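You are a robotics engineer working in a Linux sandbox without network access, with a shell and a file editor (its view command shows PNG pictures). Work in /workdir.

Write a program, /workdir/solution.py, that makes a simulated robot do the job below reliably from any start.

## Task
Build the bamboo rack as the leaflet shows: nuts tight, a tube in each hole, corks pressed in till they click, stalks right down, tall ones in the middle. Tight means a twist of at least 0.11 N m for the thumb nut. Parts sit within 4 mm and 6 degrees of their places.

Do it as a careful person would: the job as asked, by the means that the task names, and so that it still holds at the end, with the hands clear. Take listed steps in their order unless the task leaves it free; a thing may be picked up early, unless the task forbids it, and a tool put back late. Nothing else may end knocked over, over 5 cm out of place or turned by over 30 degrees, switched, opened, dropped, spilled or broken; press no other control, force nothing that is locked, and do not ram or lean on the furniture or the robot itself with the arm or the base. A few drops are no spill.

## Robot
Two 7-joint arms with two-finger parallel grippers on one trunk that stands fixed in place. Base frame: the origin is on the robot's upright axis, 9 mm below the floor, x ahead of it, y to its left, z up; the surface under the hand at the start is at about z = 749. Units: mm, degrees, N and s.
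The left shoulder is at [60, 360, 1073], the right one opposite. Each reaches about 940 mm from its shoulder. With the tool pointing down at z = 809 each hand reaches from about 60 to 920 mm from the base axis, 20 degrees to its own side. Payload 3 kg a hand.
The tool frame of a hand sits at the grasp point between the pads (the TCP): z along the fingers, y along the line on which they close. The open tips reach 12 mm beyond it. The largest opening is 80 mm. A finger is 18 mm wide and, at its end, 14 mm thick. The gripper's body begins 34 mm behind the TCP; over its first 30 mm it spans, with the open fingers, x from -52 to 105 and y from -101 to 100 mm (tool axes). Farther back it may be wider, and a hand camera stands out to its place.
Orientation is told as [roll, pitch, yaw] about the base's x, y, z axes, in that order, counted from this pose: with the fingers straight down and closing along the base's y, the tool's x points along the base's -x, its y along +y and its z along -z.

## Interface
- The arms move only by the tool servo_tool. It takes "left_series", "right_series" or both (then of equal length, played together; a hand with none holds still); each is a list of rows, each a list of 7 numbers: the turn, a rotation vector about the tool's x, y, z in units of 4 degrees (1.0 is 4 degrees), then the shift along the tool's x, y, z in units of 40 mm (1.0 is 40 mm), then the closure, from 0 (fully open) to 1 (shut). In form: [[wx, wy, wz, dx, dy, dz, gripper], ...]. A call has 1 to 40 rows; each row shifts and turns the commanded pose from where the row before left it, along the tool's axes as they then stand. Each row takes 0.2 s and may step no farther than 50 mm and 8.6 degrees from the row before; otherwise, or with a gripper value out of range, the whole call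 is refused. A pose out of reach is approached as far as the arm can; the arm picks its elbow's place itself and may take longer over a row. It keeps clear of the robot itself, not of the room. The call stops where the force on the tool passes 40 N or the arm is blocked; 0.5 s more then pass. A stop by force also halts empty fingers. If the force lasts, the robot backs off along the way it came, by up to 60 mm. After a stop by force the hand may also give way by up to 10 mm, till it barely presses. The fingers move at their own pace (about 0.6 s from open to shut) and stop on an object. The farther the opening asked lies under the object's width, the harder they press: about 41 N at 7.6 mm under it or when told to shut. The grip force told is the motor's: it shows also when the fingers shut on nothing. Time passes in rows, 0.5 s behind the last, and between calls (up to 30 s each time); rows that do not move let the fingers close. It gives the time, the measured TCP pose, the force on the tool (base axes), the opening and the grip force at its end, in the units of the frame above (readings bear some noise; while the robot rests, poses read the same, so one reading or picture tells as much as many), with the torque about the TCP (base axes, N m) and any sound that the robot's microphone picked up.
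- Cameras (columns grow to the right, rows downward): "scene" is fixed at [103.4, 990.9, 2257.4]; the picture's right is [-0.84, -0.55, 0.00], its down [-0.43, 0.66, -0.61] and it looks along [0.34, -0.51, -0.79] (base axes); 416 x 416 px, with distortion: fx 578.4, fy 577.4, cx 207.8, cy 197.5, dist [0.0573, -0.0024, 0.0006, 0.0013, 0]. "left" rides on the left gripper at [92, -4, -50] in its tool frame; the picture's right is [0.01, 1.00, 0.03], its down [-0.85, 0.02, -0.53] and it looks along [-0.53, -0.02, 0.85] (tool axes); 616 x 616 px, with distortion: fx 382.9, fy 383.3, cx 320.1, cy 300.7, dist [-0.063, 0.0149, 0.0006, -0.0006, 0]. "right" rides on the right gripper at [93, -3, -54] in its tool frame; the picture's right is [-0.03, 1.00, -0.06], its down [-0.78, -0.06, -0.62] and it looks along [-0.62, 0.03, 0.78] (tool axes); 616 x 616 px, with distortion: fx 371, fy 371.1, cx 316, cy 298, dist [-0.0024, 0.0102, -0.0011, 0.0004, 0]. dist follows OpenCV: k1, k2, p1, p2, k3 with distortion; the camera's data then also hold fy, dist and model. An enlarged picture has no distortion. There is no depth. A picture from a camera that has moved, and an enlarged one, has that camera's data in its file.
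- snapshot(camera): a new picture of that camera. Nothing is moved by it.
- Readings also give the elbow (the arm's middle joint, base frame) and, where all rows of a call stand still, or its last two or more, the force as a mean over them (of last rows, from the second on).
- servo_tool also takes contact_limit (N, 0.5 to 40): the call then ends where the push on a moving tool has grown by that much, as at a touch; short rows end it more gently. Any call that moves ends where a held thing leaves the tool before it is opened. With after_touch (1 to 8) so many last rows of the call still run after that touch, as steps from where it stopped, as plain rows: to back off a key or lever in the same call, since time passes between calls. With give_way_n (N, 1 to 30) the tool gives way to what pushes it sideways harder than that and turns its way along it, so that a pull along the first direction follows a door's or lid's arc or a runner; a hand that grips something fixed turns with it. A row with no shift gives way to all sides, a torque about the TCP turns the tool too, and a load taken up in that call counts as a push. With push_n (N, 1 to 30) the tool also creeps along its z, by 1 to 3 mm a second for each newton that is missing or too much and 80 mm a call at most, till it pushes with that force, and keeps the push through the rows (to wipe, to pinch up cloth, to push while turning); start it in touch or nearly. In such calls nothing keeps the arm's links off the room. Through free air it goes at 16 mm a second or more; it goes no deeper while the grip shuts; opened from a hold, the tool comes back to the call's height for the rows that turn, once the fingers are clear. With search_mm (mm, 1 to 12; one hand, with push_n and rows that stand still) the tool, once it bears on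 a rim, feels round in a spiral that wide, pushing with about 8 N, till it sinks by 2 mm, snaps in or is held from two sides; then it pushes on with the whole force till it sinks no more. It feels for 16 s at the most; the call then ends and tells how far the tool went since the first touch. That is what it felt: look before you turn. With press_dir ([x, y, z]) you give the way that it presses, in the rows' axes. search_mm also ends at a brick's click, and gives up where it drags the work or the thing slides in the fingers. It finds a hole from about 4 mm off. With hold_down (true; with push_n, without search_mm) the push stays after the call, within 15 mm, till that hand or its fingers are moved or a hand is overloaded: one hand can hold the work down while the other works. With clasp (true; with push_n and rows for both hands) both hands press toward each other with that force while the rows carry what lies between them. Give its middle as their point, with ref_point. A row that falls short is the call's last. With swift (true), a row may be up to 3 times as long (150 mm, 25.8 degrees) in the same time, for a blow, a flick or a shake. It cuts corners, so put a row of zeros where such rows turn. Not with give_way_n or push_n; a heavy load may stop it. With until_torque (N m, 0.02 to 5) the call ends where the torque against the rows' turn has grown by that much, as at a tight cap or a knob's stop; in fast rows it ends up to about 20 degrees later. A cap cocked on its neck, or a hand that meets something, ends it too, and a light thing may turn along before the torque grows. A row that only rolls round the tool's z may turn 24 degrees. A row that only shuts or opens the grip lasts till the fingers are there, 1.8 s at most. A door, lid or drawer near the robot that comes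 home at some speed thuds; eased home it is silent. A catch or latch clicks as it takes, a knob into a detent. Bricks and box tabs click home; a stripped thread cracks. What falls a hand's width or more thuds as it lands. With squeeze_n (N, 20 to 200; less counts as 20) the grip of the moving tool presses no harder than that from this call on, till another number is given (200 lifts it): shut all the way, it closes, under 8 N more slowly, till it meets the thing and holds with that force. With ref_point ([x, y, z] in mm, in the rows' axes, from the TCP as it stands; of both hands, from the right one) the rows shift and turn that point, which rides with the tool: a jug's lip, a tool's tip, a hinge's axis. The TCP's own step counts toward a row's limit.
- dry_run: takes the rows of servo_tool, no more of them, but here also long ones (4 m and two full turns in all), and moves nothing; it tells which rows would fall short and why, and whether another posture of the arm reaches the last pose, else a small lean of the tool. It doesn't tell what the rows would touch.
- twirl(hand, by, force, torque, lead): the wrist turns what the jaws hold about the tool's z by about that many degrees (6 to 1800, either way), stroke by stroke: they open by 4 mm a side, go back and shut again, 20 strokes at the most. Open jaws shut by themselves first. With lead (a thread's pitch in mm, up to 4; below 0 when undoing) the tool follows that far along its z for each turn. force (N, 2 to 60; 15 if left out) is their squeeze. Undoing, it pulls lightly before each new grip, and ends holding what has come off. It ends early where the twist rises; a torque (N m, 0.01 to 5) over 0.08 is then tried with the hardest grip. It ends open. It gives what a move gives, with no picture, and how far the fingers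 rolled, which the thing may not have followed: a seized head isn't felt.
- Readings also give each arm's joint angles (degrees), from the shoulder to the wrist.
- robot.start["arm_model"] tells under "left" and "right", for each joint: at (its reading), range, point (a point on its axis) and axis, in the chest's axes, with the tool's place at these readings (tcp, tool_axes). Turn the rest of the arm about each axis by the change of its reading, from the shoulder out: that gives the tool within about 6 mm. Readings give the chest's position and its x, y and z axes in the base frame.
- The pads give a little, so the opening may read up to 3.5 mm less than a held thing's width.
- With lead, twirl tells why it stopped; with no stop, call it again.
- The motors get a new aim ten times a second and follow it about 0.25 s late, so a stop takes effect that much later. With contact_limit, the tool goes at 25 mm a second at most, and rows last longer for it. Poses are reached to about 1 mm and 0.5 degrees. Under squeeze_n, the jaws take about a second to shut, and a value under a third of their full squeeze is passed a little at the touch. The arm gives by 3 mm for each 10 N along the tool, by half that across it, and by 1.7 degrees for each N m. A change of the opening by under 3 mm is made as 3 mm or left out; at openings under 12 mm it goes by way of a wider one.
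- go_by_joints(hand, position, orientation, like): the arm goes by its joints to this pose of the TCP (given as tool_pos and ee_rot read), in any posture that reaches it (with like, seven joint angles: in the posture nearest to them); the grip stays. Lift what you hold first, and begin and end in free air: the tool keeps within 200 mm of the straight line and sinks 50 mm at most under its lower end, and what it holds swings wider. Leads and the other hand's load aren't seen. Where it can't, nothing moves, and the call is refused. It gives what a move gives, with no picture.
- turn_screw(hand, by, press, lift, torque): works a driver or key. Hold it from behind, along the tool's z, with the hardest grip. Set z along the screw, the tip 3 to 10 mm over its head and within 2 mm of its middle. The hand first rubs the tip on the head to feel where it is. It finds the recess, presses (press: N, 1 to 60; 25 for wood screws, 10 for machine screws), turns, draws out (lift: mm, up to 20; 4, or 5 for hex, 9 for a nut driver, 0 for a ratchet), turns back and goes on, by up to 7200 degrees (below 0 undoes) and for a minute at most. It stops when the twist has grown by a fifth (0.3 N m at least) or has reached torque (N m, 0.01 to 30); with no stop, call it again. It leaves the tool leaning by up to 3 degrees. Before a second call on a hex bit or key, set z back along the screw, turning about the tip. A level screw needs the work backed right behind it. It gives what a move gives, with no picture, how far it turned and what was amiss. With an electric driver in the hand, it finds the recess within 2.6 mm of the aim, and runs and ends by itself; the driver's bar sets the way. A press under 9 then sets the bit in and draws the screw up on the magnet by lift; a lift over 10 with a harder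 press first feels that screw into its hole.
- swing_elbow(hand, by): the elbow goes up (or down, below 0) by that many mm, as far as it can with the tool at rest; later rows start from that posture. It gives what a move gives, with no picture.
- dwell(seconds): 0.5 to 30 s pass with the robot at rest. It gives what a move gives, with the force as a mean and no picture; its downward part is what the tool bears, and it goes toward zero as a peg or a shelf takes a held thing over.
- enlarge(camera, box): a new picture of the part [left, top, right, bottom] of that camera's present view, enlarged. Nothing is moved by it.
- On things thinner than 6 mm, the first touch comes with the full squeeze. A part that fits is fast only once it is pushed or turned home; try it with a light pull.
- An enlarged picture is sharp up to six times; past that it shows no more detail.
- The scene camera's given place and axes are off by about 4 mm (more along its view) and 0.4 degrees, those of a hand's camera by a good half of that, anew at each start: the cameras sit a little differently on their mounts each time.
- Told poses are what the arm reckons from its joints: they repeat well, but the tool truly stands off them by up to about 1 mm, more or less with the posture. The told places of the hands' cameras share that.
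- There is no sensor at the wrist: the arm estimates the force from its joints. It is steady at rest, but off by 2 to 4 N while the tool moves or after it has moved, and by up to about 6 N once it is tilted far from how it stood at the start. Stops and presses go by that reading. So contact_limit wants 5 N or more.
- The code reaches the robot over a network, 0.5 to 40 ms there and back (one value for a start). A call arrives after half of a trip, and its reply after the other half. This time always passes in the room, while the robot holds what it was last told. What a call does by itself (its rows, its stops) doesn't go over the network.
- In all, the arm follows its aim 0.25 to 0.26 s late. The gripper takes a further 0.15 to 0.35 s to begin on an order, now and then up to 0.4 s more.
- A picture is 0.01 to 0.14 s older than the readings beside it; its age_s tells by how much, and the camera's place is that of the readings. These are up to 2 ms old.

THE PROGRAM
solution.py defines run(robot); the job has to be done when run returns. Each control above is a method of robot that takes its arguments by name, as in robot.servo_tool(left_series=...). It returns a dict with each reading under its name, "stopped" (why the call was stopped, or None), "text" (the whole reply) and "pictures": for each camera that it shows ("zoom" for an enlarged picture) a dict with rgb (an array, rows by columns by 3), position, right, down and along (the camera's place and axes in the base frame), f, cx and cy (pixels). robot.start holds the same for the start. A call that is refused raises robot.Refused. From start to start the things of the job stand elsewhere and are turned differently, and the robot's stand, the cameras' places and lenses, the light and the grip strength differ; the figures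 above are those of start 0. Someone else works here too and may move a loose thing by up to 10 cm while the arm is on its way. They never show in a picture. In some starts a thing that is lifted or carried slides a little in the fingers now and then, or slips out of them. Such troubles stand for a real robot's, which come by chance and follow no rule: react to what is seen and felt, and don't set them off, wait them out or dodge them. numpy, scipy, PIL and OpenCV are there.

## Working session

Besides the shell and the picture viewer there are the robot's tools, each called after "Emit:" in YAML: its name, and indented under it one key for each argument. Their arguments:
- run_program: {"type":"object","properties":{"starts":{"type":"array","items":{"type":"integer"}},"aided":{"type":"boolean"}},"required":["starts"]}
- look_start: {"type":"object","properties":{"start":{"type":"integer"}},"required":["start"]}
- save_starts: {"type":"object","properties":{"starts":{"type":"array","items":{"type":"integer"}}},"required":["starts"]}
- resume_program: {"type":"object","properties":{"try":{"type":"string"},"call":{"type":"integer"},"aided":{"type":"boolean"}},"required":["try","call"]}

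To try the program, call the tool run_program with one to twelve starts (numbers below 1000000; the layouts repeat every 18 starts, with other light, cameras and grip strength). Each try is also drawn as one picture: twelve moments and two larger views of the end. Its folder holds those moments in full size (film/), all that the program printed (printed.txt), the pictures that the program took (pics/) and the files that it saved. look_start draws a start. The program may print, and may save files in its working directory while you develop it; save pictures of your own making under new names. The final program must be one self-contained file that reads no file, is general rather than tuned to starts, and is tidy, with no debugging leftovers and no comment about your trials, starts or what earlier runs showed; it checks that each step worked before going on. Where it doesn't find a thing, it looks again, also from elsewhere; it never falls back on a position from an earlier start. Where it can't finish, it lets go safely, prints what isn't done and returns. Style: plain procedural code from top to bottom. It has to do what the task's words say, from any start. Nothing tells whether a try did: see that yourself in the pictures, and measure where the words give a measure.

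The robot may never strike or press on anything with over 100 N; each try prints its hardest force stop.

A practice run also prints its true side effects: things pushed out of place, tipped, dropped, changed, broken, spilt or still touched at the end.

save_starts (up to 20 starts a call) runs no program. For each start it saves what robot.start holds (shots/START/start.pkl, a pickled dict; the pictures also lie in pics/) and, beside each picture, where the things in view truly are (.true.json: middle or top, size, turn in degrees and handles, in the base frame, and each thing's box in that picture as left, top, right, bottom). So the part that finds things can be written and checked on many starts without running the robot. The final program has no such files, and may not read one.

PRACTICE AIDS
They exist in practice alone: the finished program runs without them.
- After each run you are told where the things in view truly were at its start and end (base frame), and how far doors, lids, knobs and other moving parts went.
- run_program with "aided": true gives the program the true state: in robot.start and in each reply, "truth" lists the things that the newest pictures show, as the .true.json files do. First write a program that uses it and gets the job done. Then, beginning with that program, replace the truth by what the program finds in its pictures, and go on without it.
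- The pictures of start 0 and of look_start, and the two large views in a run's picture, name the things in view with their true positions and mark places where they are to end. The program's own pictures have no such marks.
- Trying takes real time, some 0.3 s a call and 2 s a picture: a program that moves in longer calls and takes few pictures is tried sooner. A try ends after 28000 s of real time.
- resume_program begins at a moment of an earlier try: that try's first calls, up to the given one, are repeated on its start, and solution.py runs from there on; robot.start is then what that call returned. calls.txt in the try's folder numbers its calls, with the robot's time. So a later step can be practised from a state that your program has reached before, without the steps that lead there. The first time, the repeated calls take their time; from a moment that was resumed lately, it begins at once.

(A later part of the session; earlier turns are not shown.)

```bash
cd /workdir/dev/src; cat 40_view.py 50_find.py
```

```text
# ---------------------------------------------------------------- pictures

def make_view(picture, hand, hands):
    """A picture without distortion, with its edges, and with the hands that stand in its way."""
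    rgb, f = picture["rgb"], picture["f"]
    lens = np.array([[f, 0, picture["cx"]], [0, f, picture["cy"]], [0, 0, 1]])
    if "dist" in picture:
        given = lens.copy()
        given[1, 1] = picture["fy"]
        maps = cv2.initUndistortRectifyMap(given, np.array(picture["dist"], float), None, lens, rgb.shape[1::-1], cv2.CV_32F)
        rgb = cv2.remap(rgb, *maps, cv2.INTER_CUBIC, borderMode=cv2.BORDER_REPLICATE)
    axes = Rotation.from_matrix(np.c_[picture["right"], picture["down"], picture["along"]]).as_matrix()
    view = Record(hand=hand, hands=hands, rgb=rgb, f=f, centre=lens[:2, 2], size=len(rgb),
                  pose=pose_of(picture["position"], axes) @ now.camera_error[hand])
    colour_axes = np.array([[0.33, 0.34, 0.33], [-0.9, 0.9, 0], [-0.35, -0.35, 0.7]], np.float32)
    view.image = cv2.GaussianBlur(24 * np.sqrt(rgb.astype(np.float32) + 16), (0, 0), 0.9) @ colour_axes.T
    gx, gy = (cv2.Sobel(view.image, -1, i, 1 - i, scale=1 / 8) for i in (1, 0))
    xx, xy, yy = (gx * gx).sum(2), (gx * gy).sum(2), (gy * gy).sum(2)
    view.grain = float(np.clip(2.2 * np.sqrt(np.percentile(xx + yy, 35)), 1.2, 4.0))
    pixels = grid(*[np.arange(4, view.size, 8)] * 2)[:, ::-1]
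    covered = hidden(view.pose[:3, 3] + 300 * rays(view, pixels), view.pose[:3, 3], hands)
    covered = cv2.dilate(covered.reshape(-1, int(np.sqrt(len(pixels)))).astype(np.uint8), np.ones((3, 3)))
    view.free = 1 - cv2.resize(covered, rgb.shape[1::-1], interpolation=cv2.INTER_NEAREST)
    view.edges = ((xx - yy + 2j * xy) / (xx + yy + view.grain ** 2)).astype(np.complex64)
    view.free[[0, -1]] = view.free[:, [0, -1]] = 0
    return view


def rays(view, pixels):
    return unit(np.c_[(pixels - view.centre) / view.f, np.ones(len(pixels))]) @ view.pose[:3, :3].T


def project(view, points):
    local = to_local(view.pose, points)
    return view.f * local[..., :2] / np.maximum(local[..., 2:], 1) + view.centre


def pixel_size(view, point):
    return max(to_local(view.pose, point)[2], 1) / view.f


def look_up(image, pixels):
    index = np.clip(pixels + 0.5, 0, len(image) - 1).astype(np.int32)
    return image[index[..., 1], index[..., 0]]


def matched_features(views):
    """Features that two views share: both views' numbers and both rays in the cameras' axes."""
    sift = cv2.SIFT_create(1200, contrastThreshold=0.03, enable_precise_upscale=True)
    features = []
    for view in views:
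        keys, described = sift.detectAndCompute(cv2.cvtColor(view.rgb, cv2.COLOR_RGB2GRAY), view.free)
        features.append((rays(view, np.array([key.pt for key in keys])) @ view.pose[:3, :3], described))
    matches = []
    for i, j in combinations(range(len(views)), 2):
        for best, second in cv2.BFMatcher().knnMatch(features[i][1], features[j][1], k=2):
            if best.distance < 0.75 * second.distance:
                matches.append((i, j, *features[i][0][best.queryIdx], *features[j][0][best.trainIdx]))
    matches = np.array(matches)
    return matches[:, 0].astype(int), matches[:, 1].astype(int), matches[:, 2:5], matches[:, 5:]


def crossing(poses_a, rays_a, poses_b, rays_b):
    """By what angle pairs of rays miss each other, where they come nearest, and the sine between them."""
    a, b = np.einsum("nij,nj->ni", poses_a[:, :3, :3], rays_a), np.einsum("nij,nj->ni", poses_b[:, :3, :3], rays_b)
    baseline = poses_b[:, :3, 3] - poses_a[:, :3, 3]
    across_a, across_b, normal = np.cross(baseline, a), np.cross(baseline, b), np.cross(a, b)
    miss = (across_a * b).sum(1) / np.sqrt((across_a ** 2 + across_b ** 2).sum(1) + 1e-9)
    depth = (across_b * normal).sum(1) / ((normal ** 2).sum(1) + 1e-12)
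    return miss, poses_a[:, :3, 3] + depth[:, None] * a, np.linalg.norm(normal, axis=1) * (depth > 150)


def calibrate(views):
    """Finds how each camera truly sits on its hand, corrects the views, and returns the points that they share."""
    i, j, rays_i, rays_j = matched_features(views)
    count = len(views)
    to_views = np.zeros((6 * count, 12 + 6 * count))
    for k, view in enumerate(views):
        first = 6 * HANDS.index(view.hand)
        to_views[6 * k:6 * k + 6, first:first + 6] = np.diag([2.5] * 3 + [0.004] * 3)
        to_views[6 * k:6 * k + 6, 12 + 6 * k:18 + 6 * k] = np.diag([0.25] * 3 + [0.0004] * 3)
    share = np.minimum(1, 60 / np.bincount(i * count + j)[i * count + j])
    errors = np.zeros(12 + 6 * count)
    for noise in (0.004, 0.002, 0.001, 0.0007) + (0.0005,) * 5:
        poses = np.array([v.pose @ advanced(np.eye(4), e) for v, e in zip(views, (to_views @ errors).reshape(-1, 6))])
        miss, points, parallax = crossing(poses[i], rays_i, poses[j], rays_j)
        slope = np.zeros((len(i), 6 * count))
        for k, step in enumerate(1e-5 * np.eye(6)):
            nudged = poses @ advanced(np.eye(4), step)
            slope[np.arange(len(i)), 6 * i + k] = (crossing(nudged[i], rays_i, poses[j], rays_j)[0] - miss) / 1e-5
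            slope[np.arange(len(i)), 6 * j + k] = (crossing(poses[i], rays_i, nudged[j], rays_j)[0] - miss) / 1e-5
        slope = slope @ to_views
        weighted = slope.T * (share * (abs(miss) < 5 * noise) * (parallax > 0) / (noise ** 2 + miss ** 2))
        errors -= np.linalg.solve(weighted @ slope + np.eye(len(errors)), weighted @ miss + errors)
    for view, pose in zip(views, poses):
        view.pose = pose
    for hand, error in zip(HANDS, errors[:12].reshape(2, 6) * ([2.5] * 3 + [0.004] * 3)):
        now.camera_error[hand] = now.camera_error[hand] @ advanced(np.eye(4), error)
    return points[(abs(miss) < 0.0012) & (parallax > 0.15)]


# ---------------------------------------------------------------- matching outlines

def shown_edges(view, group, spacing, others=()):
    """The part of a group's outline that the view shows, with other bodies and the hands in the way."""
    eye = view.pose[:3, 3]
    points, tangents = (np.vstack(parts) for parts in zip(*[outline(body, eye, spacing) for body in group]))
    pixels = project(view, points)
    keep = (pixels.min(1) > 4) & (pixels.max(1) < view.size - 5)
    points, tangents = points[keep], tangents[keep]
    keep = ~hidden(points, eye, [body for body in (*group, *others, *view.hands) if body.kind != "tube"])
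    return points[keep], tangents[keep]


def agreement(view, points, tangents, shifts):
    """For each shift of an outline and each of its points: the pixel, and +1 on an edge along it, -1 on one across."""
    along = unit(project(view, points + tangents) - project(view, points))
    local = to_local(view.pose, points).astype(np.float32) + (shifts @ view.pose[:3, :3]).astype(np.float32)[:, None]
    pixels = local[..., :2] * (np.float32(view.f) / np.maximum(local[..., 2:], 1)) + view.centre.astype(np.float32)
    return pixels, -(look_up(view.edges, pixels) * ((along[:, 0] - 1j * along[:, 1]) ** 2).astype(np.complex64)).real


def scores(group, views, shifts=np.zeros((1, 3)), others=(), spacing=2.0):
    """How well the views show a group of bodies after each of some small shifts: 0 not at all, 1 perfectly."""
    total, count = np.zeros(len(shifts)), 5
    for view in views:
        points, tangents = shown_edges(view, group, spacing, others)
        if len(points):
            total += agreement(view, points, tangents, shifts)[1].sum(1)
            count += len(points)
    return total / count


def nearest_edges(view, points, tangents, reach):
    """For outline points: the direction in which they can be measured, the way to the nearest edge, and its clearness."""
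    pixels = project(view, points)
    along = unit(project(view, points + 0.1 * tangents) - pixels)
    across = along[:, ::-1] * [1, -1]
    slope = np.stack([((project(view, points + 0.1 * axis) - pixels) * across).sum(1) / 0.1 for axis in np.eye(3)], 1)
    per_mm = np.linalg.norm(slope, axis=1)
    width = np.clip(reach * per_mm, 1.0, 25.0)
    steps = span(2 * np.median(width) + 2, 0.75)
    profile = 0
    for aside in (-1.5, 0, 1.5):
        where = (pixels[:, None] + aside * along[:, None] + steps[:, None] * across[:, None]).astype(np.float32)
        profile = profile + cv2.remap(view.image, where, None, cv2.INTER_LINEAR, borderMode=cv2.BORDER_REPLICATE) / 3
    strength = np.linalg.norm(np.gradient(profile, 0.75, axis=1), axis=2)
    before, here, after = strength[:, :-2], strength[:, 1:-1], strength[:, 2:]
    found = look_up(view.edges, pixels[:, None] + steps[1:-1, None] * across[:, None])
    aligned = np.clip((found * ((across[:, :1] - 1j * across[:, 1:]) ** 2)).real / (abs(found) + 1e-6), 0, 1) ** 3
    offset = steps[1:-1] + 0.75 * np.clip((after - before) / (2 * np.maximum(2 * here - before - after, 1e-6)), -0.5, 0.5)
    clear = (here >= before) * (here > after) * aligned * here ** 2 / (here ** 2 + view.grain ** 2)
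    best = np.arange(len(points)), (clear * here ** 0.3 * np.exp(-0.5 * (offset / width[:, None]) ** 2)).argmax(1)
    return slope / per_mm[:, None], offset[best] / per_mm, clear[best], 1 / per_mm


def fit(groups, slacks, views, reaches=(2.5, 1.5, 0.8, 0.5, 0.3), others=(), spacing=2.0, resize=False):
    """Moves rigid groups of bodies until their outlines lie on the edges in the views.

    A slack is (pose, shifts, turns): how far a group may be off along and about the axes of that pose.
    Each view may itself be slightly off, which cancels between groups that it shows together.
    With resize, the size of the kit is fitted too. Returns the moved groups.
    """
    spreads = [np.r_[np.broadcast_to(shifts, 3), np.radians(np.broadcast_to(turns, 3))] for _, shifts, turns in slacks]
    spreads = np.concatenate(spreads + [np.full(3 * len(views), 0.4), [0.03 * resize]])
    state, scale, moved = np.zeros(len(spreads)), now.scale, groups
    for reach in reaches:
        rows, ways, weights, widths = [np.zeros((0, len(state)))], [[]], [[]], [[]]
        for (v, view), (g, group) in product(enumerate(views), enumerate(moved)):
            own = slice(6 * len(groups) + 3 * v, 6 * len(groups) + 3 * v + 3)
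            view = placed(view, shifted(view.pose, (state * spreads)[own]))
            rest = [body for other in moved if other is not group for body in other]
            points, tangents = shown_edges(view, group, spacing, [*rest, *others])
            if len(points) < 3:
                continue
            direction, way, clear, pixel = nearest_edges(view, points, tangents, reach)
            frame = slacks[g][0]
            row = np.zeros((len(points), len(state)))
            row[:, 6 * g:6 * g + 3] = direction @ frame[:3, :3]
            row[:, 6 * g + 3:6 * g + 6] = np.cross(points - frame[:3, 3], direction) @ frame[:3, :3]
            row[:, own] = -direction
            row[:, -1] = ((points - group[0].pose[:3, 3]) * direction).sum(1)
            rows.append(row * spreads)
            ways.append(way + rows[-1] @ state)
            weights.append(clear * min(1, 60 / len(points)) / (0.2 ** 2 + (0.5 * pixel) ** 2))
            widths.append(np.maximum(0.7 * reach, 0.7 * pixel))
        rows, ways, weights, widths = np.vstack(rows), np.concatenate(ways), np.concatenate(weights), np.concatenate(widths)
        for _ in range(4):
            weighted = rows.T * (weights / (1 + ((ways - rows @ state) / widths) ** 2) ** 2)
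            state = np.linalg.solve(weighted @ rows + np.eye(len(state)), weighted @ ways)
        now.scale = scale * (1 + state[-1] * spreads[-1])
        changes = [frame @ advanced(np.eye(4), (state * spreads)[6 * g:6 * g + 6]) @ inverse(frame)
                   for g, (frame, _, _) in enumerate(slacks)]
        moved = [[thing(body.kind, change @ body.pose) for body in group] for group, change in zip(groups, changes)]
    return moved


def refined(body, views, shifts=3.0, turns=0.0, others=(), **options):
    """One body, fitted to the views and scored."""
    body = fit([[body]], [(pose_of(middle_of(body), body.pose[:3, :3]), shifts, turns)], views, others=others, **options)[0][0]
    body.score = scores([body], views, others=others)[0]
    return body


# ---------------------------------------------------------------- finding things

def best_of(bodies, count=1):
    return sorted(bodies, key=lambda body: -body.score)[:count]


def sweep(body, views, centre, reach, count):
    """Slides a body over a level area; returns it at the places where its outline matches best."""
    steps = span(50, 2.0)
    shifts, found = grid(steps, steps, [0]), []
    for tile in grid(span(reach[0] + 49, 100), span(reach[1] + 49, 100)) + centre[:2]:
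        there = placed(body, pose_of([*tile, body.pose[2, 3]], body.pose[:3, :3]))
        total, seen = np.zeros(len(shifts)), np.full(len(shifts), 0.5)
        for view in views:
            free = look_up(view.free, project(view, middle_of(there) + shifts)) > 0
            if free.any():
                total[free] += agreement(view, *outline(there, view.pose[:3, 3], 6.0), shifts[free])[1].mean(1)
                seen += free
        match = (total / seen).reshape(len(steps), -1)
        peaks = np.flatnonzero((match >= cv2.dilate(match, np.ones((7, 7)))) & (match > 0.15))
        found += [thing(body.kind, shifted(there.pose, shifts[k]), match.flat[k]) for k in peaks]
    return best_of(found, count)


def rows_of_four(found, spacing):
    """Poses of the rows of four evenly spaced things that best explain what was found, the best first."""
    places, weights = np.array([body.pose[:3, 3] for body in found]), np.array([body.score for body in found])
    rows = []
    for a, b in combinations(places, 2):
        gaps = round(np.linalg.norm(b - a) / spacing)
        if 1 <= gaps <= 3 and abs(np.linalg.norm(b - a) / gaps / spacing - 1) < 0.09:
            for first in range(gaps - 3, 1):
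                row = a + (first + np.arange(4))[:, None] * (b - a) / gaps
                near = np.exp(-(np.linalg.norm(row[:, None] - places, axis=2) / 6) ** 2)
                rows.append(Record(pose=pose_of(row.mean(0), turn(UP, heading(b - a))), score=(near * weights).max(1).mean(),
                                   scale=np.linalg.norm(b - a) / gaps / spacing))
    return best_of(rows, len(rows))


def find_boards(kind, views, centre, reach, heights, resize=False):
    """The base or the rail, found by its row of holes; the likeliest first."""
    top, scale, boards = CIRCLES[kind][0][1], now.scale, []
    for height in heights:
        tried = []
        holes = sweep(thing("hole", pose_of(UP * (height + top * scale))), views, centre, reach, 40)
        for row in rows_of_four(holes, 50 * scale):
            if len(tried) < 4 and all(np.linalg.norm(row.pose[:3, 3] - place) > 10 for place in tried):
                tried.append(row.pose[:3, 3])
                now.scale = scale * row.scale if resize else scale
                board = refined(thing(kind, shifted(row.pose, -UP * top * scale)), views, 6, (0.3, 0.3, 3),
                                reaches=(4, 3, 2, 1, 0.5), spacing=4.0, resize=resize)
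                board.scale, now.scale = now.scale, scale
                boards.append(board)
    return best_of(boards, len(boards))


def find_mat(holder, views, centre):
    """A mat and its four holders, which stand along its far edge."""
    found = sweep(thing(holder, pose_of(UP * (now.table + MAT * now.scale))), views, centre, (200, 200), 30)
    for row in rows_of_four(found, 60 * now.scale)[:1]:
        axes = row.pose[:3, :3] @ turn(UP, 0 if row.pose[0, 1] > 0 else 180)
        holders = [refined(thing(holder, shifted(row.pose, x * now.scale * axes[:, 0])), views, (3, 3, 0.5))
                   for x in (-90, -30, 30, 90)]
        mat = thing("mat", pose_of(row.pose[:3, 3] - now.scale * (69 * axes[:, 1] + MAT * UP), axes))
        return [refined(mat, views, (5, 5, 0.3), (0, 0, 1.5), spacing=6.0)] + holders
    return []


def edge_near(a, b, views, direction, reach):
    """How far along the direction the clearest straight edge lies from the line a to b, and how clear it is."""
    line, steps = line_edge(a, b, 8.0), span(reach, 1.0)
    total, count = np.zeros(len(steps)), np.full(len(steps), 20.0)
    for view in views:
        shown = line[look_up(view.free, project(view, line[:, :3])) > 0]
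        pixels, match = agreement(view, shown[:, :3], shown[:, 3:], steps[:, None] * direction)
        total += (match * look_up(view.free, pixels)).sum(1)
        count += look_up(view.free, pixels).sum(1)
    return steps[(total / count).argmax()], (total / count).max()


def find_table_edge(views, behind):
    """A pose on the table's front edge, ahead of a point on the table; its x axis points onto the table."""
    edges = []
    for yaw in span(24, 0.75):
        pose = pose_of([*behind[:2], now.table], turn(UP, yaw)) @ pose_of([-190, 0, 0])
        way, score = edge_near(*to_world(pose, [[0, -250, 0], [0, 250, 0]]), views, pose[:3, 0], 130)
        edges.append(Record(pose=pose @ pose_of([way, 0, 0]), score=score))
    return best_of(edges)[0].pose


def find_leaflet(points, views):
    """The leaflet as a solid: the steep plane that holds most of the points above the table."""
    points = points[(abs(points - [1000, now.base.pose[1, 3], now.table + 200]) < [300, 700, 185]).all(1)]
    best = points[:0]
    for a, b, c in np.random.default_rng(0).choice(points, (500, 3)) if len(points) else []:
        normal = unit(np.cross(b - a, c - a))
        members = points[abs((points - a) @ normal) < 2.5]
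        if abs(normal[0]) > 0.5 and len(members) > len(best):
            best = members
    if len(best) < 40:
        return []
    best = best[cKDTree(best).query(best, 12)[0][:, -1] < 45]
    back = np.linalg.eigh(np.cov(best.T))[1][:, 0]
    back = back * np.sign(back[0])
    across = unit(np.cross(UP, back))
    pose = pose_of(best.mean(0), np.c_[back, across, np.cross(back, across)])
    low, high = to_local(pose, best).min(0), to_local(pose, best).max(0)
    foot = (now.table - pose[2, 3]) / pose[2, 2]
    right, left = (y + edge_near(*to_world(pose, [[0, y, foot], [0, y, foot + 250]]), views, across, 45)[0]
                   for y in (low[1] - 30, high[1] + 30))
    solids = [(False, 59, (left + right) / 2, 61, (left - right) / 2 + 2, foot, max(high[2] + 40, foot + 380))]
    return [make_body("leaflet", pose, solids)]


def support_at(point):
    """The height of the table or of the mat that lies there."""
    inside = [[point[0], point[1], now.table + 3]]
    return now.table + MAT * now.scale * any(distance_to(body, inside)[0] < 0 for body in now.scenery if body.kind == "mat")


def axis_points(body, count=8):
    return to_world(body.pose, np.linspace(0.1, 0.9, count)[:, None] * UP * length_of(body.kind))


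def accept(candidates, others, count, least):
    """The best candidates that rest on something and do not stand inside each other or inside the others."""
    taken = []
    for body in best_of(candidates, len(candidates)):
        rivals = [other for other in (*others, *taken) if other.kind not in ("mat", HOLDER.get(body.kind))]
        if body.score > least and all(distance_to(other, axis_points(body)).min() > body.solids[0][3] / 2 for other in rivals):
            skin = to_world(body.pose, surface(with_leaves(body).solids, 4.0))
            gaps = [skin[:, 2].min() - now.table] + [distance_to(other, skin).min() for other in (*others, *taken)]
            if gaps[0] > -8 and min(gaps) < 4.5:
                taken.append(body)
    return taken[:count]


def find_small(kind, views, centre, reach, others, count):
    """Sleeves, nuts or corks: upright if there are enough of those, else on any face."""
    length, radius = length_of(kind), thing(kind, np.eye(4)).solids[0][3]
    lying = [turn(UP, yaw) @ turn(Y_AXIS, 90) for yaw in (range(0, 180, 10) if kind == "sleeve" else range(0, 360, 20))]
    fallen = [pose_of(UP * radius, axes) for axes in lying] + [pose_of(UP * length, turn(Y_AXIS, 180))] * (kind != "sleeve")
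    candidates = []
    for poses, least in (([np.eye(4)], 0.55), (fallen, 0.42)):
        rough = [body for pose, rise in product(poses, (0, MAT * now.scale))
                 for body in sweep(thing(kind, shifted(pose, UP * (now.table + rise))), views, centre, reach, 15)
                 if accept([body], others, 1, 0)]
        candidates += [refined(body, views, 2.5, (8, 8, 0) if 0 < tilt(body.pose) < 179 else 0, others) for body in best_of(rough, 3 * count + len(poses))]
        found = accept(candidates, others, count, least)
        if len(found) == count:
            break
    return found


def greenness(view, point):
    """How much greener than its surroundings each pixel is, for things about as far away as the point."""
    if not hasattr(view, "green"):
        logs = np.log(cv2.GaussianBlur(view.rgb.astype(np.float32), (0, 0), 1.2) + 12)
        width = int(np.clip(70 * view.f / np.linalg.norm(view.pose[:3, 3] - point), 31, 301))
        green = logs @ np.float32([-0.78, 1, -0.22])
        around = cv2.morphologyEx(green, cv2.MORPH_OPEN, np.ones((width, width)))
        view.green = green - np.maximum(around + np.median(green - around), np.percentile(green, 85))
    return view.green


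def tinted(points, views, level, others=()):
    """For each point, the share of the views in which it looks green."""
    green, seen = np.zeros((2, len(points)))
    for view in views:
        pixels = project(view, points)
        free = look_up(view.free, pixels) * ~hidden(points, view.pose[:3, 3], [body for body in others if body.kind not in HOLDER])
        green += free * np.clip(look_up(greenness(view, points[len(points) // 2]), pixels) / level - 0.5, 0, 1)
        seen += free
    return green / np.maximum(seen, min(3, len(views)))


def run_through(points, middle, axis, radius):
    """Which points lie along a line, in the unbroken run that is nearest to its middle."""
    along = (points - middle) @ axis
    near = ((points - middle) ** 2).sum(1) - along ** 2 < radius ** 2
    ordered = np.sort(np.r_[along[near], 0])
    breaks = ordered[:-1][np.diff(ordered) > 14] + 1
    return near & (along > breaks[breaks < 0].max(initial=-np.inf)) & (along < breaks[breaks > 0].min(initial=np.inf))


def straight_runs(points, radius, shortest):
    """Splits points into straight runs of about that radius; gives the middle and the direction of each."""
    chance, runs = np.random.default_rng(0), []
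    while len(runs) < 10 and len(points) > 20:
        sample = points[chance.permutation(len(points))[:2000]]
        lines = [((a + b) / 2, unit(b - a)) for a, b in chance.choice(sample, (1500, 2))
                 if 0.5 * shortest < np.linalg.norm(b - a) < 2 * shortest]
        middle, axis = max(lines, key=lambda line: run_through(sample, *line, radius).sum(), default=(0 * UP, UP))
        for _ in range(3):
            members = points[run_through(points, middle, axis, radius + 1.5)]
            if len(members) < shortest * radius ** 2 / 60:
                return runs
            middle, axis = members.mean(0), np.linalg.eigh(np.cov(members.T))[1][:, 2]
        runs.append((middle, axis * np.sign(axis[2] + 1e-9)))
        points = points[~run_through(points, middle, axis, radius + 7)]
    return runs


def stalk_along(line, views, others):
    """The stalk on the axis of a pose. Its green length, pale nodes and dark leaves tell its kind and which way it lies."""
    axis, steps = line[:3, 2], span(260, 1.0)
    points = line[:3, 3] + steps[:, None] * axis
    red, seen = np.zeros(len(steps)), 1e-6
    for view in views:
        facing = points + 5.5 * unit(np.cross(axis, np.cross(view.pose[:3, 3] - points, axis)))
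        free = look_up(view.free, project(view, facing)) * ~hidden(facing, view.pose[:3, 3], others)
        profile = np.log(look_up(view.rgb[..., 0], project(view, facing)) + 12.0)
        red += free * np.clip(profile - np.median(profile[abs(steps) < 50]), -0.4, 0.4)
        seen += free
    red, green = red / seen, tinted(points, views, STALK_TINT, others)
    node = np.clip(5 * (red - np.maximum(np.roll(red, 5), np.roll(red, -5))), 0, 1) * np.roll(green, 6) * np.roll(green, -6)
    upright, best = axis[2] > 0.9, (40, None)
    for kind, way in product(STEM, (1,) if upright else (1, -1)):
        stalk, stem = thing(kind, pose_of(line[:3, 3], turn_onto(UP, way * axis))), STEM[kind] * now.scale
        feet = (support_at(line[:3, 3]) - line[2, 3]) / axis[2] + span(4, 0.5) if upright else span(70, 0.5) - way * stem / 1.6
        along = way * (steps - feet[:, None])
        merit = (((along > 0) & (along < stem + 32)) @ (green - 0.1 - 0.5 * (seen > 1)) - 4 * ((along > stem + 2) & (along < stem + 17)) @ (red * green)
                 + 25 * sum(np.interp(feet + way * z, steps, node - 0.3 * (seen > 1)) for _, z, _ in stalk.circles))
        if merit.max() > best[0]:
            best = merit.max(), placed(stalk, shifted(stalk.pose, feet[merit.argmax()] * axis))
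    return best[1]


def tube_along(line, views, others):
    """The tube on the axis of a pose. Its open end is where one looks through one wall instead of two."""
    axis, length = line[:3, 2], length_of("tube")
    tube = thing("tube", shifted(line, -axis * length / 2))
    slides = span(25, 0.5)[:, None] * axis
    tube = placed(tube, shifted(tube.pose, slides[scores([tube], views, slides, others).argmax()]))
    paling = []
    for view, (end, inward) in product(views, ((to_world(tube.pose, UP * length), -axis), (tube.pose[:3, 3], axis))):
        slant = np.tan(np.arcsin(min(0.85, abs(unit(end - view.pose[:3, 3]) @ axis))))
        pixels = project(view, end + np.array([[0], [5 * slant], [16 * slant + 2], [20 * slant + 2]]) * inward)
        paling.append(look_up(greenness(view, end), pixels) @ [-1, -1, 1, 1] * (slant > 0.45) * look_up(view.free, pixels).all())
    top, foot = (np.mean([p for p in paling[k::2] if p] or [0]) for k in (0, 1))
    return tube if top > foot or axis[2] > 0.9 else placed(tube, tube.pose @ pose_of(UP * length, turn(X_AXIS, 180)))


def find_long(kind, views, centre, reach, others, count):
    """Tubes, or stalks of either length, standing or lying: found by their colour, then fitted by their outline."""
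    level, along = (STALK_TINT, stalk_along) if kind in STEM else (TUBE_TINT, tube_along)
    points = grid(span(reach[0], 6), span(reach[1], 6), np.arange(4, length_of(kind) + 12, 6)) + [*centre[:2], now.table]
    points = points[tinted(points, views, level) > 0.45]
    for body in others:
        points = points[distance_to(body, points) > (30 if body.kind in STEM and kind == "tube" else 0)]
    points = np.vstack([(points[:, None] + grid(*[(-1.5, 1.5)] * 3)).reshape(-1, 3), [*centre[:2], now.table]])
    points = points[tinted(points, views, level, others) > 0.8]
    candidates, half = [], thing(kind, np.eye(4)).solids[0][6] / 2
    runs = straight_runs(points, thing(kind, np.eye(4)).solids[0][3], 0.6 * length_of(kind))
    if kind == "tube":
        runs += [(middle_of(body), UP) for body in sweep(thing(kind, pose_of(UP * (now.table + 4))), views, centre, reach, 30)
                 if tinted(axis_points(body), views, level).mean() > 0.75][:8]
    for middle, axis in runs:
        body = thing(kind, pose_of(middle - half * axis, turn_onto(UP, axis)))
        body = refined(body, views, (5, 5, 0.1), (8, 8, 0), others, reaches=(5, 4, 2.5, 1.5), spacing=4.0)
        body = along(shifted(body.pose, half * body.pose[:3, 2]), views, others) if body.score > 0.15 else None
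        if body and tinted(axis_points(body), views, level, others).mean() > 0.65:
            candidates.append(refined(body, views, 1.5, (2, 2, 0), others, reaches=(1.5, 0.8, 0.4)))
    return accept(candidates, others, count, 0.33)
```

```bash
cd /workdir/dev/src; cat 60_plan.py
```

```text
# ---------------------------------------------------------------- planning

def rack():
    return [now.base] + [thing(kind, now.base.pose @ pose) for (kind, _, _), pose in now.mounted.items()]


def on_base(x, z):
    return pose_of(now.scale * np.array([x, 0, z]))


def host_of(step):
    return next((other for other in now.mounted if other[0] == HOST.get(step[0]) and other[1] in (0, step[1])), None)


def entry_of(step):
    """The pose of a part whose foot is just meeting the rack."""
    host = host_of(step)
    offset = now.mounted[host] @ inverse(on_base(*host[1:])) if host else np.eye(4)
    return now.base.pose @ offset @ on_base(step[1], ENTRY[step[0]])


def all_but(*bodies):
    return [body for body in (*now.scenery, *now.parts, *rack()) if all(body is not other for other in bodies)]


def obstacles(*without):
    return [with_leaves(body) for body in all_but(*without)] + now.rests


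def load_of(hand):
    return now.held if now.held and now.held.hand == hand else None


def held_part():
    return thing(now.held.kind, tool(now.held.hand) @ now.held.pose)


def arm_bodies(hand, pose, angles):
    _, _, _, elbow, wrist, _, _ = kinematics(hand, angles[None])[1][0]
    forearm = make_body("hand", pose_of(wrist, turn_onto(UP, unit(elbow - wrist))), [(True, 0, 0, 75, 75, -60, 440)])
    return [gripper(pose, opening(hand)), forearm]


@cache
def hand_skin():
    """Points on the shut hand, the gap that each needs, and the way in which it moves as the jaws open."""
    solids = gripper(np.eye(4), 0.01).solids
    parts = [(surface(solids[:2], 3.5), 1.0, 0.5), (surface(solids[2:6], 5), 2.0, 0.5), (surface(solids[6:], 12), 7.0, 0)]
    return (np.vstack([points for points, _, _ in parts]), np.concatenate([np.full(len(points), gap) for points, gap, _ in parts]),
            np.vstack([np.sign(points) * Y_AXIS * share for points, _, share in parts]))


def arm_skin(hand, pose, angles, width, load=None):
    """Points on a hand, its forearm and what it holds, and the gap that each needs."""
    points, gaps, opens = hand_skin()
    _, _, _, elbow, wrist, _, _ = kinematics(hand, angles[None])[1][0]
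    held = to_world(load.pose, surface(with_leaves(thing(load.kind, load.pose)).solids, 8)) if load else np.zeros((0, 3))
    points = to_world(pose, np.vstack([points + width * opens, held]))
    return np.vstack([points, np.linspace(wrist, elbow, 6)]), np.r_[gaps, np.zeros(len(held)), np.full(6, 80)]


def rooms_from(points, gaps, bodies, enough):
    """By how much the points clear each body, beyond the gaps that they need; at most what is enough."""
    rooms = np.array(np.broadcast_to(enough, len(bodies)), float)
    if bodies:
        middles = np.array([body.pose[:3, 3] + body.ball[0] * body.pose[:3, 2] for body in bodies])
        radii = np.array([body.ball[1] for body in bodies]) + np.maximum(rooms, 0)
        near = cdist(middles, points) < radii[:, None] + gaps
        for k in np.flatnonzero(near.any(1)):
            rooms[k] = min(rooms[k], (distance_to(bodies[k], points[near[k]]) - gaps[near[k]]).min())
    return rooms


def clearance(points, gaps, bodies, enough):
    return rooms_from(points, gaps, bodies, enough).min(initial=enough)


def grips(kind):
    """The ways to hold a thing: the tool's pose in the thing's frame, the width between the pads, and a cost."""
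    def grip(pad_middle, lean, width, cost):
        axes = tool_axes(0, lean, 0)
        return Record(pose=pose_of(pad_middle - PAD_AHEAD * axes[:, 2], axes), lean=lean, width=width, cost=cost)

    def extent(lean):
        return PAD_HALF * (abs(np.cos(np.radians(lean))) + abs(np.sin(np.radians(lean))))

    size, width = now.scale, 2 * thing(kind, np.eye(4)).solids[0][4]
    if kind == "base":
        return [grip([x * size, side * 26.2 * size, POCKET_FLOOR * size + 1.5 + extent(lean)], lean, 29.5 * size, abs(x) / 10 + abs(lean) / 4)
                for x, side, lean in product(HOLES, (-1, 1), (0, -10, 10))]
    if kind == "rail":
        return [grip([x, 0, 4.2], lean, width, abs(x) / 12 + abs(lean) / 10) for x, lean in product(span(50, 12.5), (0, -12, 12))]
    ways = []
    for lean in (*span(90, 15), -110, 110, -135, 135):
        if kind in ("nut", "cork"):
            heights = [extent(lean) + (2.5 if kind == "nut" else 9.5) if abs(lean) <= 90 else length_of(kind) - extent(lean) - 1.5]
        else:
            heights = size * np.array(GRIP_HEIGHTS[kind])
        shallow = extent(lean) - width / 2 + 1.2
        for (rank, height), out in product(enumerate(heights), (0, shallow / 2, shallow) if abs(lean) >= 45 and shallow > 0 else (0,)):
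            way = grip([np.sign(lean) * out, 0, height], lean, width, rank + out / 5 + abs(lean) / (12 if kind in PROUD else 90) + 0.7 * (lean % 90 > 0))
            points, gaps, _ = hand_skin()
            if distance_to(with_leaves(thing(kind, np.eye(4))), to_world(way.pose, points[gaps > 2])).min() > 2:
                ways.append(way)
    return ways


def same_poses(body):
    """The poses in which a body would look just as it does."""
    if body.kind in ("base", "rail"):
        return np.array([body.pose @ pose_of(0, turn(UP, spin)) for spin in ((0,) if body.kind == "base" else (0, 180))])
    pose = body.pose @ pose_of(0, turn(UP, heading(body.pose[2 if tilt(body.pose) > 5 else 0, :3])))
    ends = [pose, pose @ pose_of(UP * length_of("sleeve"), turn(Y_AXIS, 180))] if body.kind == "sleeve" else [pose]
    return np.array([end @ pose_of(0, turn(UP, spin)) for end in ends for spin in range(0, 360, 10)])


def crowding(hand, pose, angles, width, bodies):
    """The cost of working with open jaws at a pose, coming along the tool and leaving upward; and how far to open."""
    flat = [body for body in bodies if body.kind == "mat"]
    bodies = [body for body in bodies if body.kind != "mat"]
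    weights = np.array([0.02 if body.kind == "base" else 0.1 for body in bodies])
    best = np.inf, 0
    for play, cost in ((14, 0), (9, 0.7), (5, 2.5)):
        points, gaps = arm_skin(hand, pose, angles, width + play)
        if cost < best[0] and min((points[:, 2] - gaps).min() - now.table, clearance(points, gaps, flat, 1)) > -0.8:
            rooms = np.full(len(bodies), 8.0)
            for back, up in SWEEP:
                if rooms.min() > 0:
                    rooms = rooms_from(points - back * pose[:3, 2] + up * UP, gaps, bodies, rooms)
            if rooms.min() > 0 and width + play < 80:
                best = min(best, (cost + weights @ (8 - rooms) ** 2, width + play))
    return best


def stances(hand, body, ways):
    """For each way to hold a body: the tool's poses all round it, with the arm's posture and its cost.

    A thing that lies may also be taken askew, as it swings into line when the jaws close.
    """
    found = []
    for swing in (0, -20, 20, -40, 40) if getattr(body, "may_swing", False) else (0,):
        poses = same_poses(body)[None] @ np.array([way.pose for way in ways])[:, None]
        poses[..., :3, :3] = turn(UP, swing) @ poses[..., :3, :3]
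        angles, costs = (values.reshape(*poses.shape[:2], -1) for values in postures(hand, poses))
        costs = (costs[..., 0] + abs(angles[..., 6]) / 120 + abs(angles[..., 4]) / 150 + 6 * abs(poses[..., 2, 1])
                 + 3 * np.maximum(0, SIDE[hand] * poses[..., 1, 2])
                 + np.linalg.norm(body.pose[:3, 3] - shoulder(hand)) / 100 + abs(swing) / 5 + getattr(body, "cost", 0))
        slant = np.radians(abs(swing))
        found += [Record(hand=hand, body=body, way=way, poses=poses[k], angles=angles[k], costs=costs[k], best=None,
                         width=way.width / np.cos(slant) + 25 * np.tan(slant))
                  for k, way in enumerate(ways) if np.isfinite(costs[k]).any()]
    return found


def easiest(stance, around):
    """The easiest of a stance's poses among the bodies around it."""
    if stance.best is None:
        stance.best = Record(cost=np.inf)
        for k in np.argsort(stance.costs):
            if stance.costs[k] < stance.best.cost - 0.5:
                cost, width = crowding(stance.hand, stance.poses[k], stance.angles[k], stance.width, around)
                if stance.costs[k] + cost < stance.best.cost:
                    stance.best = Record(cost=stance.costs[k] + cost, pose=stance.poses[k], width=width, body=stance.body)
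    return stance.best


def plan_transfer(parts, targets, ways, gone=(), dearest=60):
    """The easiest way to take one of the parts to one of the targets in one grip, or None."""
    options, best = [], None
    for hand in HANDS:
        picks, puts = ([stance for body in bodies for stance in stances(hand, body, ways)] for bodies in (parts, targets))
        options += [(pick.way.cost + pick.costs.min() + put.costs.min(), pick, put)
                    for pick, put in product(picks, puts) if pick.way is put.way]
    for least, pick, put in sorted(options, key=lambda option: option[0]):
        if least < dearest - 0.5:
            cost = pick.way.cost + easiest(pick, obstacles(pick.body, *gone)).cost
            if cost + put.costs.min() < dearest and cost + easiest(put, obstacles(pick.body, *gone)).cost < dearest:
                dearest = cost + put.best.cost
                best = Record(hand=pick.hand, grip=pick.way, pick=pick.best, put=put.best, cost=dearest)
    return best


def floor_room(points, *without):
    """How far places lie from everything that stands on the table, from the mats' rims and from the table's edge."""
    places = points.reshape(-1, 3) * [1, 1, 0]
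    room = to_local(now.table_edge, places)[:, 0] + 10
    for body in obstacles(*without):
        if body.kind == "mat":
            rim = (abs(to_local(body.pose, places)[:, :2]) - body.solids[0][3:5]).max(1)
            room = np.minimum(room, 5 * abs(rim) - 60)
        else:
            room = np.minimum(room, distance_to(body, places + UP * (now.table + 15)))
    return room.reshape(points.shape[:-1])


def free_spots(part, count=4):
    """The part at free places that suit both arms: upright, or lying if it is a stalk or has to be turned over."""
    lying = part.kind in STEM or (tilt(part.pose) > 120 and part.kind != "sleeve")
    places = grid(np.arange(440, 800, 20), now.base.pose[1, 3] + span(380, 20), [0])
    strain = np.max([np.linalg.norm((places - shoulder(hand))[:, :2], axis=1) for hand in HANDS], 0)
    skin, spots = surface(with_leaves(part).solids, 40) - UP * length_of(part.kind) / 2, []
    for yaw in range(0, 360, 30) if lying or part.kind == "rail" else (0,):
        axes = turn(UP, yaw) @ turn(Y_AXIS, 87 * lying)
        room = floor_room(places[:, None] + skin @ axes.T, part).min(1)
        costs = np.maximum(0, 60 - room) / 10 + np.maximum(0, strain - 650) / 30
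        spots += [(cost, yaw, place, axes) for cost, place in zip(costs[room > 15], places[room > 15])]
    chosen = []
    for cost, yaw, place, axes in sorted(spots, key=lambda spot: spot[0]):
        foot = place - axes[:, 2] * [1, 1, 0] * length_of(part.kind) / 2
        spot = pose_of(foot + UP * (support_at(place) + lying * part.solids[0][3]), axes)
        if all(np.linalg.norm(difference(spot, other.pose) * [1, 1, 1, 90, 90, 90]) > 90 for other in chosen):
            chosen.append(Record(**vars(thing(part.kind, spot)), cost=cost))
        if len(chosen) == count * (1 + lying):
            break
    return chosen


def rack_strain(pose):
    """How badly the base would stand for the arms; infinite if neither can turn a nut on one of its rods."""
    rods = to_world(pose, [[x * now.scale, 0, 0] for x in RODS])
    left, right = (np.linalg.norm((rods - shoulder(hand))[:, :2], axis=1) for hand in HANDS)
    farthest = np.minimum(left, right).max()
    strain = np.clip((right.max() - 745) / 12, 0, 4) + np.clip((left.max() - 780) / 20, 0, 4) + max(0, farthest - 745) / 12
    return strain if farthest < 775 else np.inf


def plan_base():
    """The way to slide the base to where the arms reach all of it, or None if it is best left where it is."""
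    start, skin, options = now.base.pose, surface(now.base.solids[:1], 12), []
    for x, y, yaw in grid(np.arange(-240, 20, 15), span(150, 15), span(90, 10)):
        step = np.array([x, y, 0, 0, 0, np.radians(yaw)])
        options.append((rack_strain(advanced(start, step)) + 1.5 + hypot(x, y) / 80 + abs(yaw) / 50, step))
    around, targets = [body for body in obstacles(now.base) if all(body.kind != kind for kind, _, _ in now.mounted)], []
    for cost, step in sorted(options, key=lambda option: option[0]):
        if cost >= rack_strain(start) or len(targets) == 6:
            break
        swept = np.vstack([to_world(advanced(start, share * step), skin) for share in np.linspace(0, 1, 9)[1:]])
        gaps = np.repeat(np.linspace(2, 14, 8), len(skin))
        if to_local(now.table_edge, swept)[:, 0].min() > 0 and clearance(swept, gaps, around, 0) >= 0:
            swept = [body for x in RODS for body in in_twirl((advanced(start, step) @ on_base(x, 0))[:3, 3])]
            targets.append(Record(**vars(thing("base", advanced(start, step))), cost=cost + 3 * len(swept)))
    return plan_transfer([now.base], targets, grips("base"))


def plan_mounting(parts, seats, gone=()):
    """The easiest way to take one of the parts straight to one of the seats, or None."""
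    best = None
    for kind in dict.fromkeys(seat.kind for seat in seats):
        ways = [way for way in grips(kind) if abs(way.lean) <= 90]
        of_kind = ([body for body in bodies if body.kind == kind] for bodies in (parts, seats))
        best = plan_transfer(*of_kind, ways, gone, best.cost if best else 60) or best
    return best


def plan_relay(parts, seats, gone=()):
    """The way to set one of the parts down where it can be taken better, or None."""
    for part in parts:
        spots = [spot for spot in free_spots(part) if not seats or tilt(part.pose) > 120 or plan_mounting([spot], seats, [part, *gone])]
        plan = plan_transfer([part], spots, grips(part.kind), gone)
        if plan:
            return plan
    return None


def plan_step(seats):
    """What to do next toward filling the seats: mount a part, set one down elsewhere first, or clear the way to one."""
    parts = [part for part in now.parts if any(part.kind == seat.kind for seat in seats)]
    swept = [body for seat in seats if seat.kind == "nut" for body in in_twirl(seat.pose[:3, 3]) if body.kind in STEM]
    if swept and (plan := plan_relay(swept, [])):
        return plan
    for askew in (False, True):
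        for part in parts:
            part.may_swing = askew and part.kind in GRIP_HEIGHTS and abs(tilt(part.pose) - 90) < 20
        chosen = [part for part in parts if part.may_swing == askew]
        plan = plan_mounting(chosen, seats) or plan_relay(chosen, seats)
        if plan:
            return plan
    for part, other in sorted(product(parts, now.parts), key=lambda pair: distance_to(pair[0], axis_points(pair[1])).min()):
        if other is not part and distance_to(part, axis_points(other)).min() < 130:
            plan = (plan_mounting([part], seats, [other]) or plan_relay([part], seats, [other])) and plan_relay([other], [])
            if plan:
                return plan
    raise Setback(f"no {seats[0].kind} can be taken")


def open_seats():
    """The parts of the leaflet's present step that are still to be mounted, each in its place, from left to right."""
    steps = [step for step in STEPS if step not in now.mounted]
    seats = [Record(**vars(thing(kind, now.base.pose @ on_base(x, z + PROUD.get(kind, 0)))), step=(kind, x, z))
             for kind, x, z in steps if z == steps[0][2]]
    seats.sort(key=lambda seat: -seat.pose[1, 3])
    for rank, seat in enumerate(seats):
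        seat.cost = 4 * rank
    return seats


def ladder(hand, pose, angles, heights):
    """Poses above a pose at each of the heights, drawn in where the arm needs that, and their postures."""
    inward = unit((shoulder(hand) - pose[:3, 3]) * [1, 1, 0])
    rises, slants = np.maximum(0, heights - pose[2, 3]), np.linspace(0, 0.4, 6)
    poses = np.array([shifted(pose, rise * UP + slant * max(0, rise - 60) * inward) for rise, slant in product(rises, slants)])
    angles, awkward = solve(hand, poses, angles)
    chosen = (np.minimum(awkward, 20).reshape(len(rises), -1) + 4 * slants).argmin(1) + len(slants) * np.arange(len(rises))
    return list(zip(poses[chosen], angles[chosen]))


def arc(hand, start, end):
    """Poses and postures, a row apart, as the joints turn evenly from one pose and posture to another."""
    shares = np.linspace(0, 1, 121)[:, None]
    angles = start[1] + shares * (end[1] - start[1])
    poses = kinematics(hand, angles)[0]
    misfits = difference(poses[0], start[0]) * (1 - shares) + difference(poses[-1], end[0]) * shares
    steps = np.diff(poses, axis=0)
    effort = np.r_[0, np.maximum(np.linalg.norm(steps[:, :3, 3], axis=1), 212 * np.linalg.norm(steps[:, :3, :3], axis=(1, 2))).cumsum()]
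    knots = np.r_[np.searchsorted(effort, np.linspace(0, effort[-1], int(effort[-1] / 36) + 2)[:-1]), 120]
    return [(advanced(poses[k], misfits[k]), angles[k]) for k in knots]


def route(hand, goal, width):
    """Poses and postures on the lowest way to a goal that keeps well clear of everything: up, across and down."""
    start, load = tool(hand), load_of(hand)
    (posture,), (awkward,) = postures(hand, goal)
    if np.isinf(awkward):
        raise Setback("a place is out of reach")
    around = obstacles() + [make_body("table", pose_of(UP * now.table), [(False, 0, 0, 2000, 2000, -100, 0)])]
    lowest = min(start[2, 3], goal[2, 3])
    heights = np.arange(lowest, max(lowest + 1, now.table + 430), 25)
    up, down = ladder(hand, start, joints(hand), heights), ladder(hand, goal, posture, heights)
    for level in range(len(heights)):
        across = arc(hand, up[level], down[level])
        margins = [min(22, 14 * k, 14 * (len(across) - 1 - k)) for k in range(len(across))]
        if all(clearance(*arm_skin(hand, pose, angles, width, load), around, margin) >= margin
               for (pose, angles), margin in zip(across, margins) if margin):
            break
    climb, descent = ([rung for rung in rungs[1:level + 1] if rung[0][2, 3] > end[2, 3]] for rungs, end in ((up, start), (down, goal)))
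    return climb + across[not climb:] + descent[::-1] + [(goal, posture)] * bool(descent)


def plan_put(targets):
    """The easiest way to bring the held part to one of the targets as it lies in the fingers, or None."""
    grip = Record(pose=inverse(now.held.pose), width=now.held.width + 2)
    puts = [easiest(stance, obstacles()) for target in targets if target.kind == now.held.kind
            for stance in stances(now.held.hand, target, [grip])]
    return min([put for put in puts if put.cost < np.inf], key=lambda put: put.cost, default=None)


def in_twirl(rod):
    """The things that a hand would sweep as it twirls a nut on the rod."""
    disc = make_body("hand", pose_of([*rod[:2], now.table]), [(True, 0, 0, 130, 130, 115, 400)])
    return [body for body in (*now.scenery, *now.parts) if body.kind in ("leaflet", *STEM)
            and distance_to(disc, to_world(body.pose, surface(with_leaves(body).solids, 15))).min() < 0]


def view_pose(hand, point, azimuth, elevation, distance):
    """The tool's pose from which its camera looks at a point."""
    direction = turn(UP, azimuth) @ turn(Y_AXIS, elevation)[:, 0]
    axes = tool_axes(0, elevation - 60, azimuth)
    return pose_of(point - distance * direction - axes @ now.camera[hand][:3, 3], axes)


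def drawn_in(hand, pose):
    """The nearest pose toward the shoulder that the arm reaches with ease."""
    inward = unit((shoulder(hand) - pose[:3, 3]) * [1, 1, 0])
    poses = [shifted(pose, way * inward) for way in range(0, 400, 10)]
    return poses[np.argmin(np.maximum(postures(hand, poses)[1], 1) + np.arange(len(poses)) / 20)]
```

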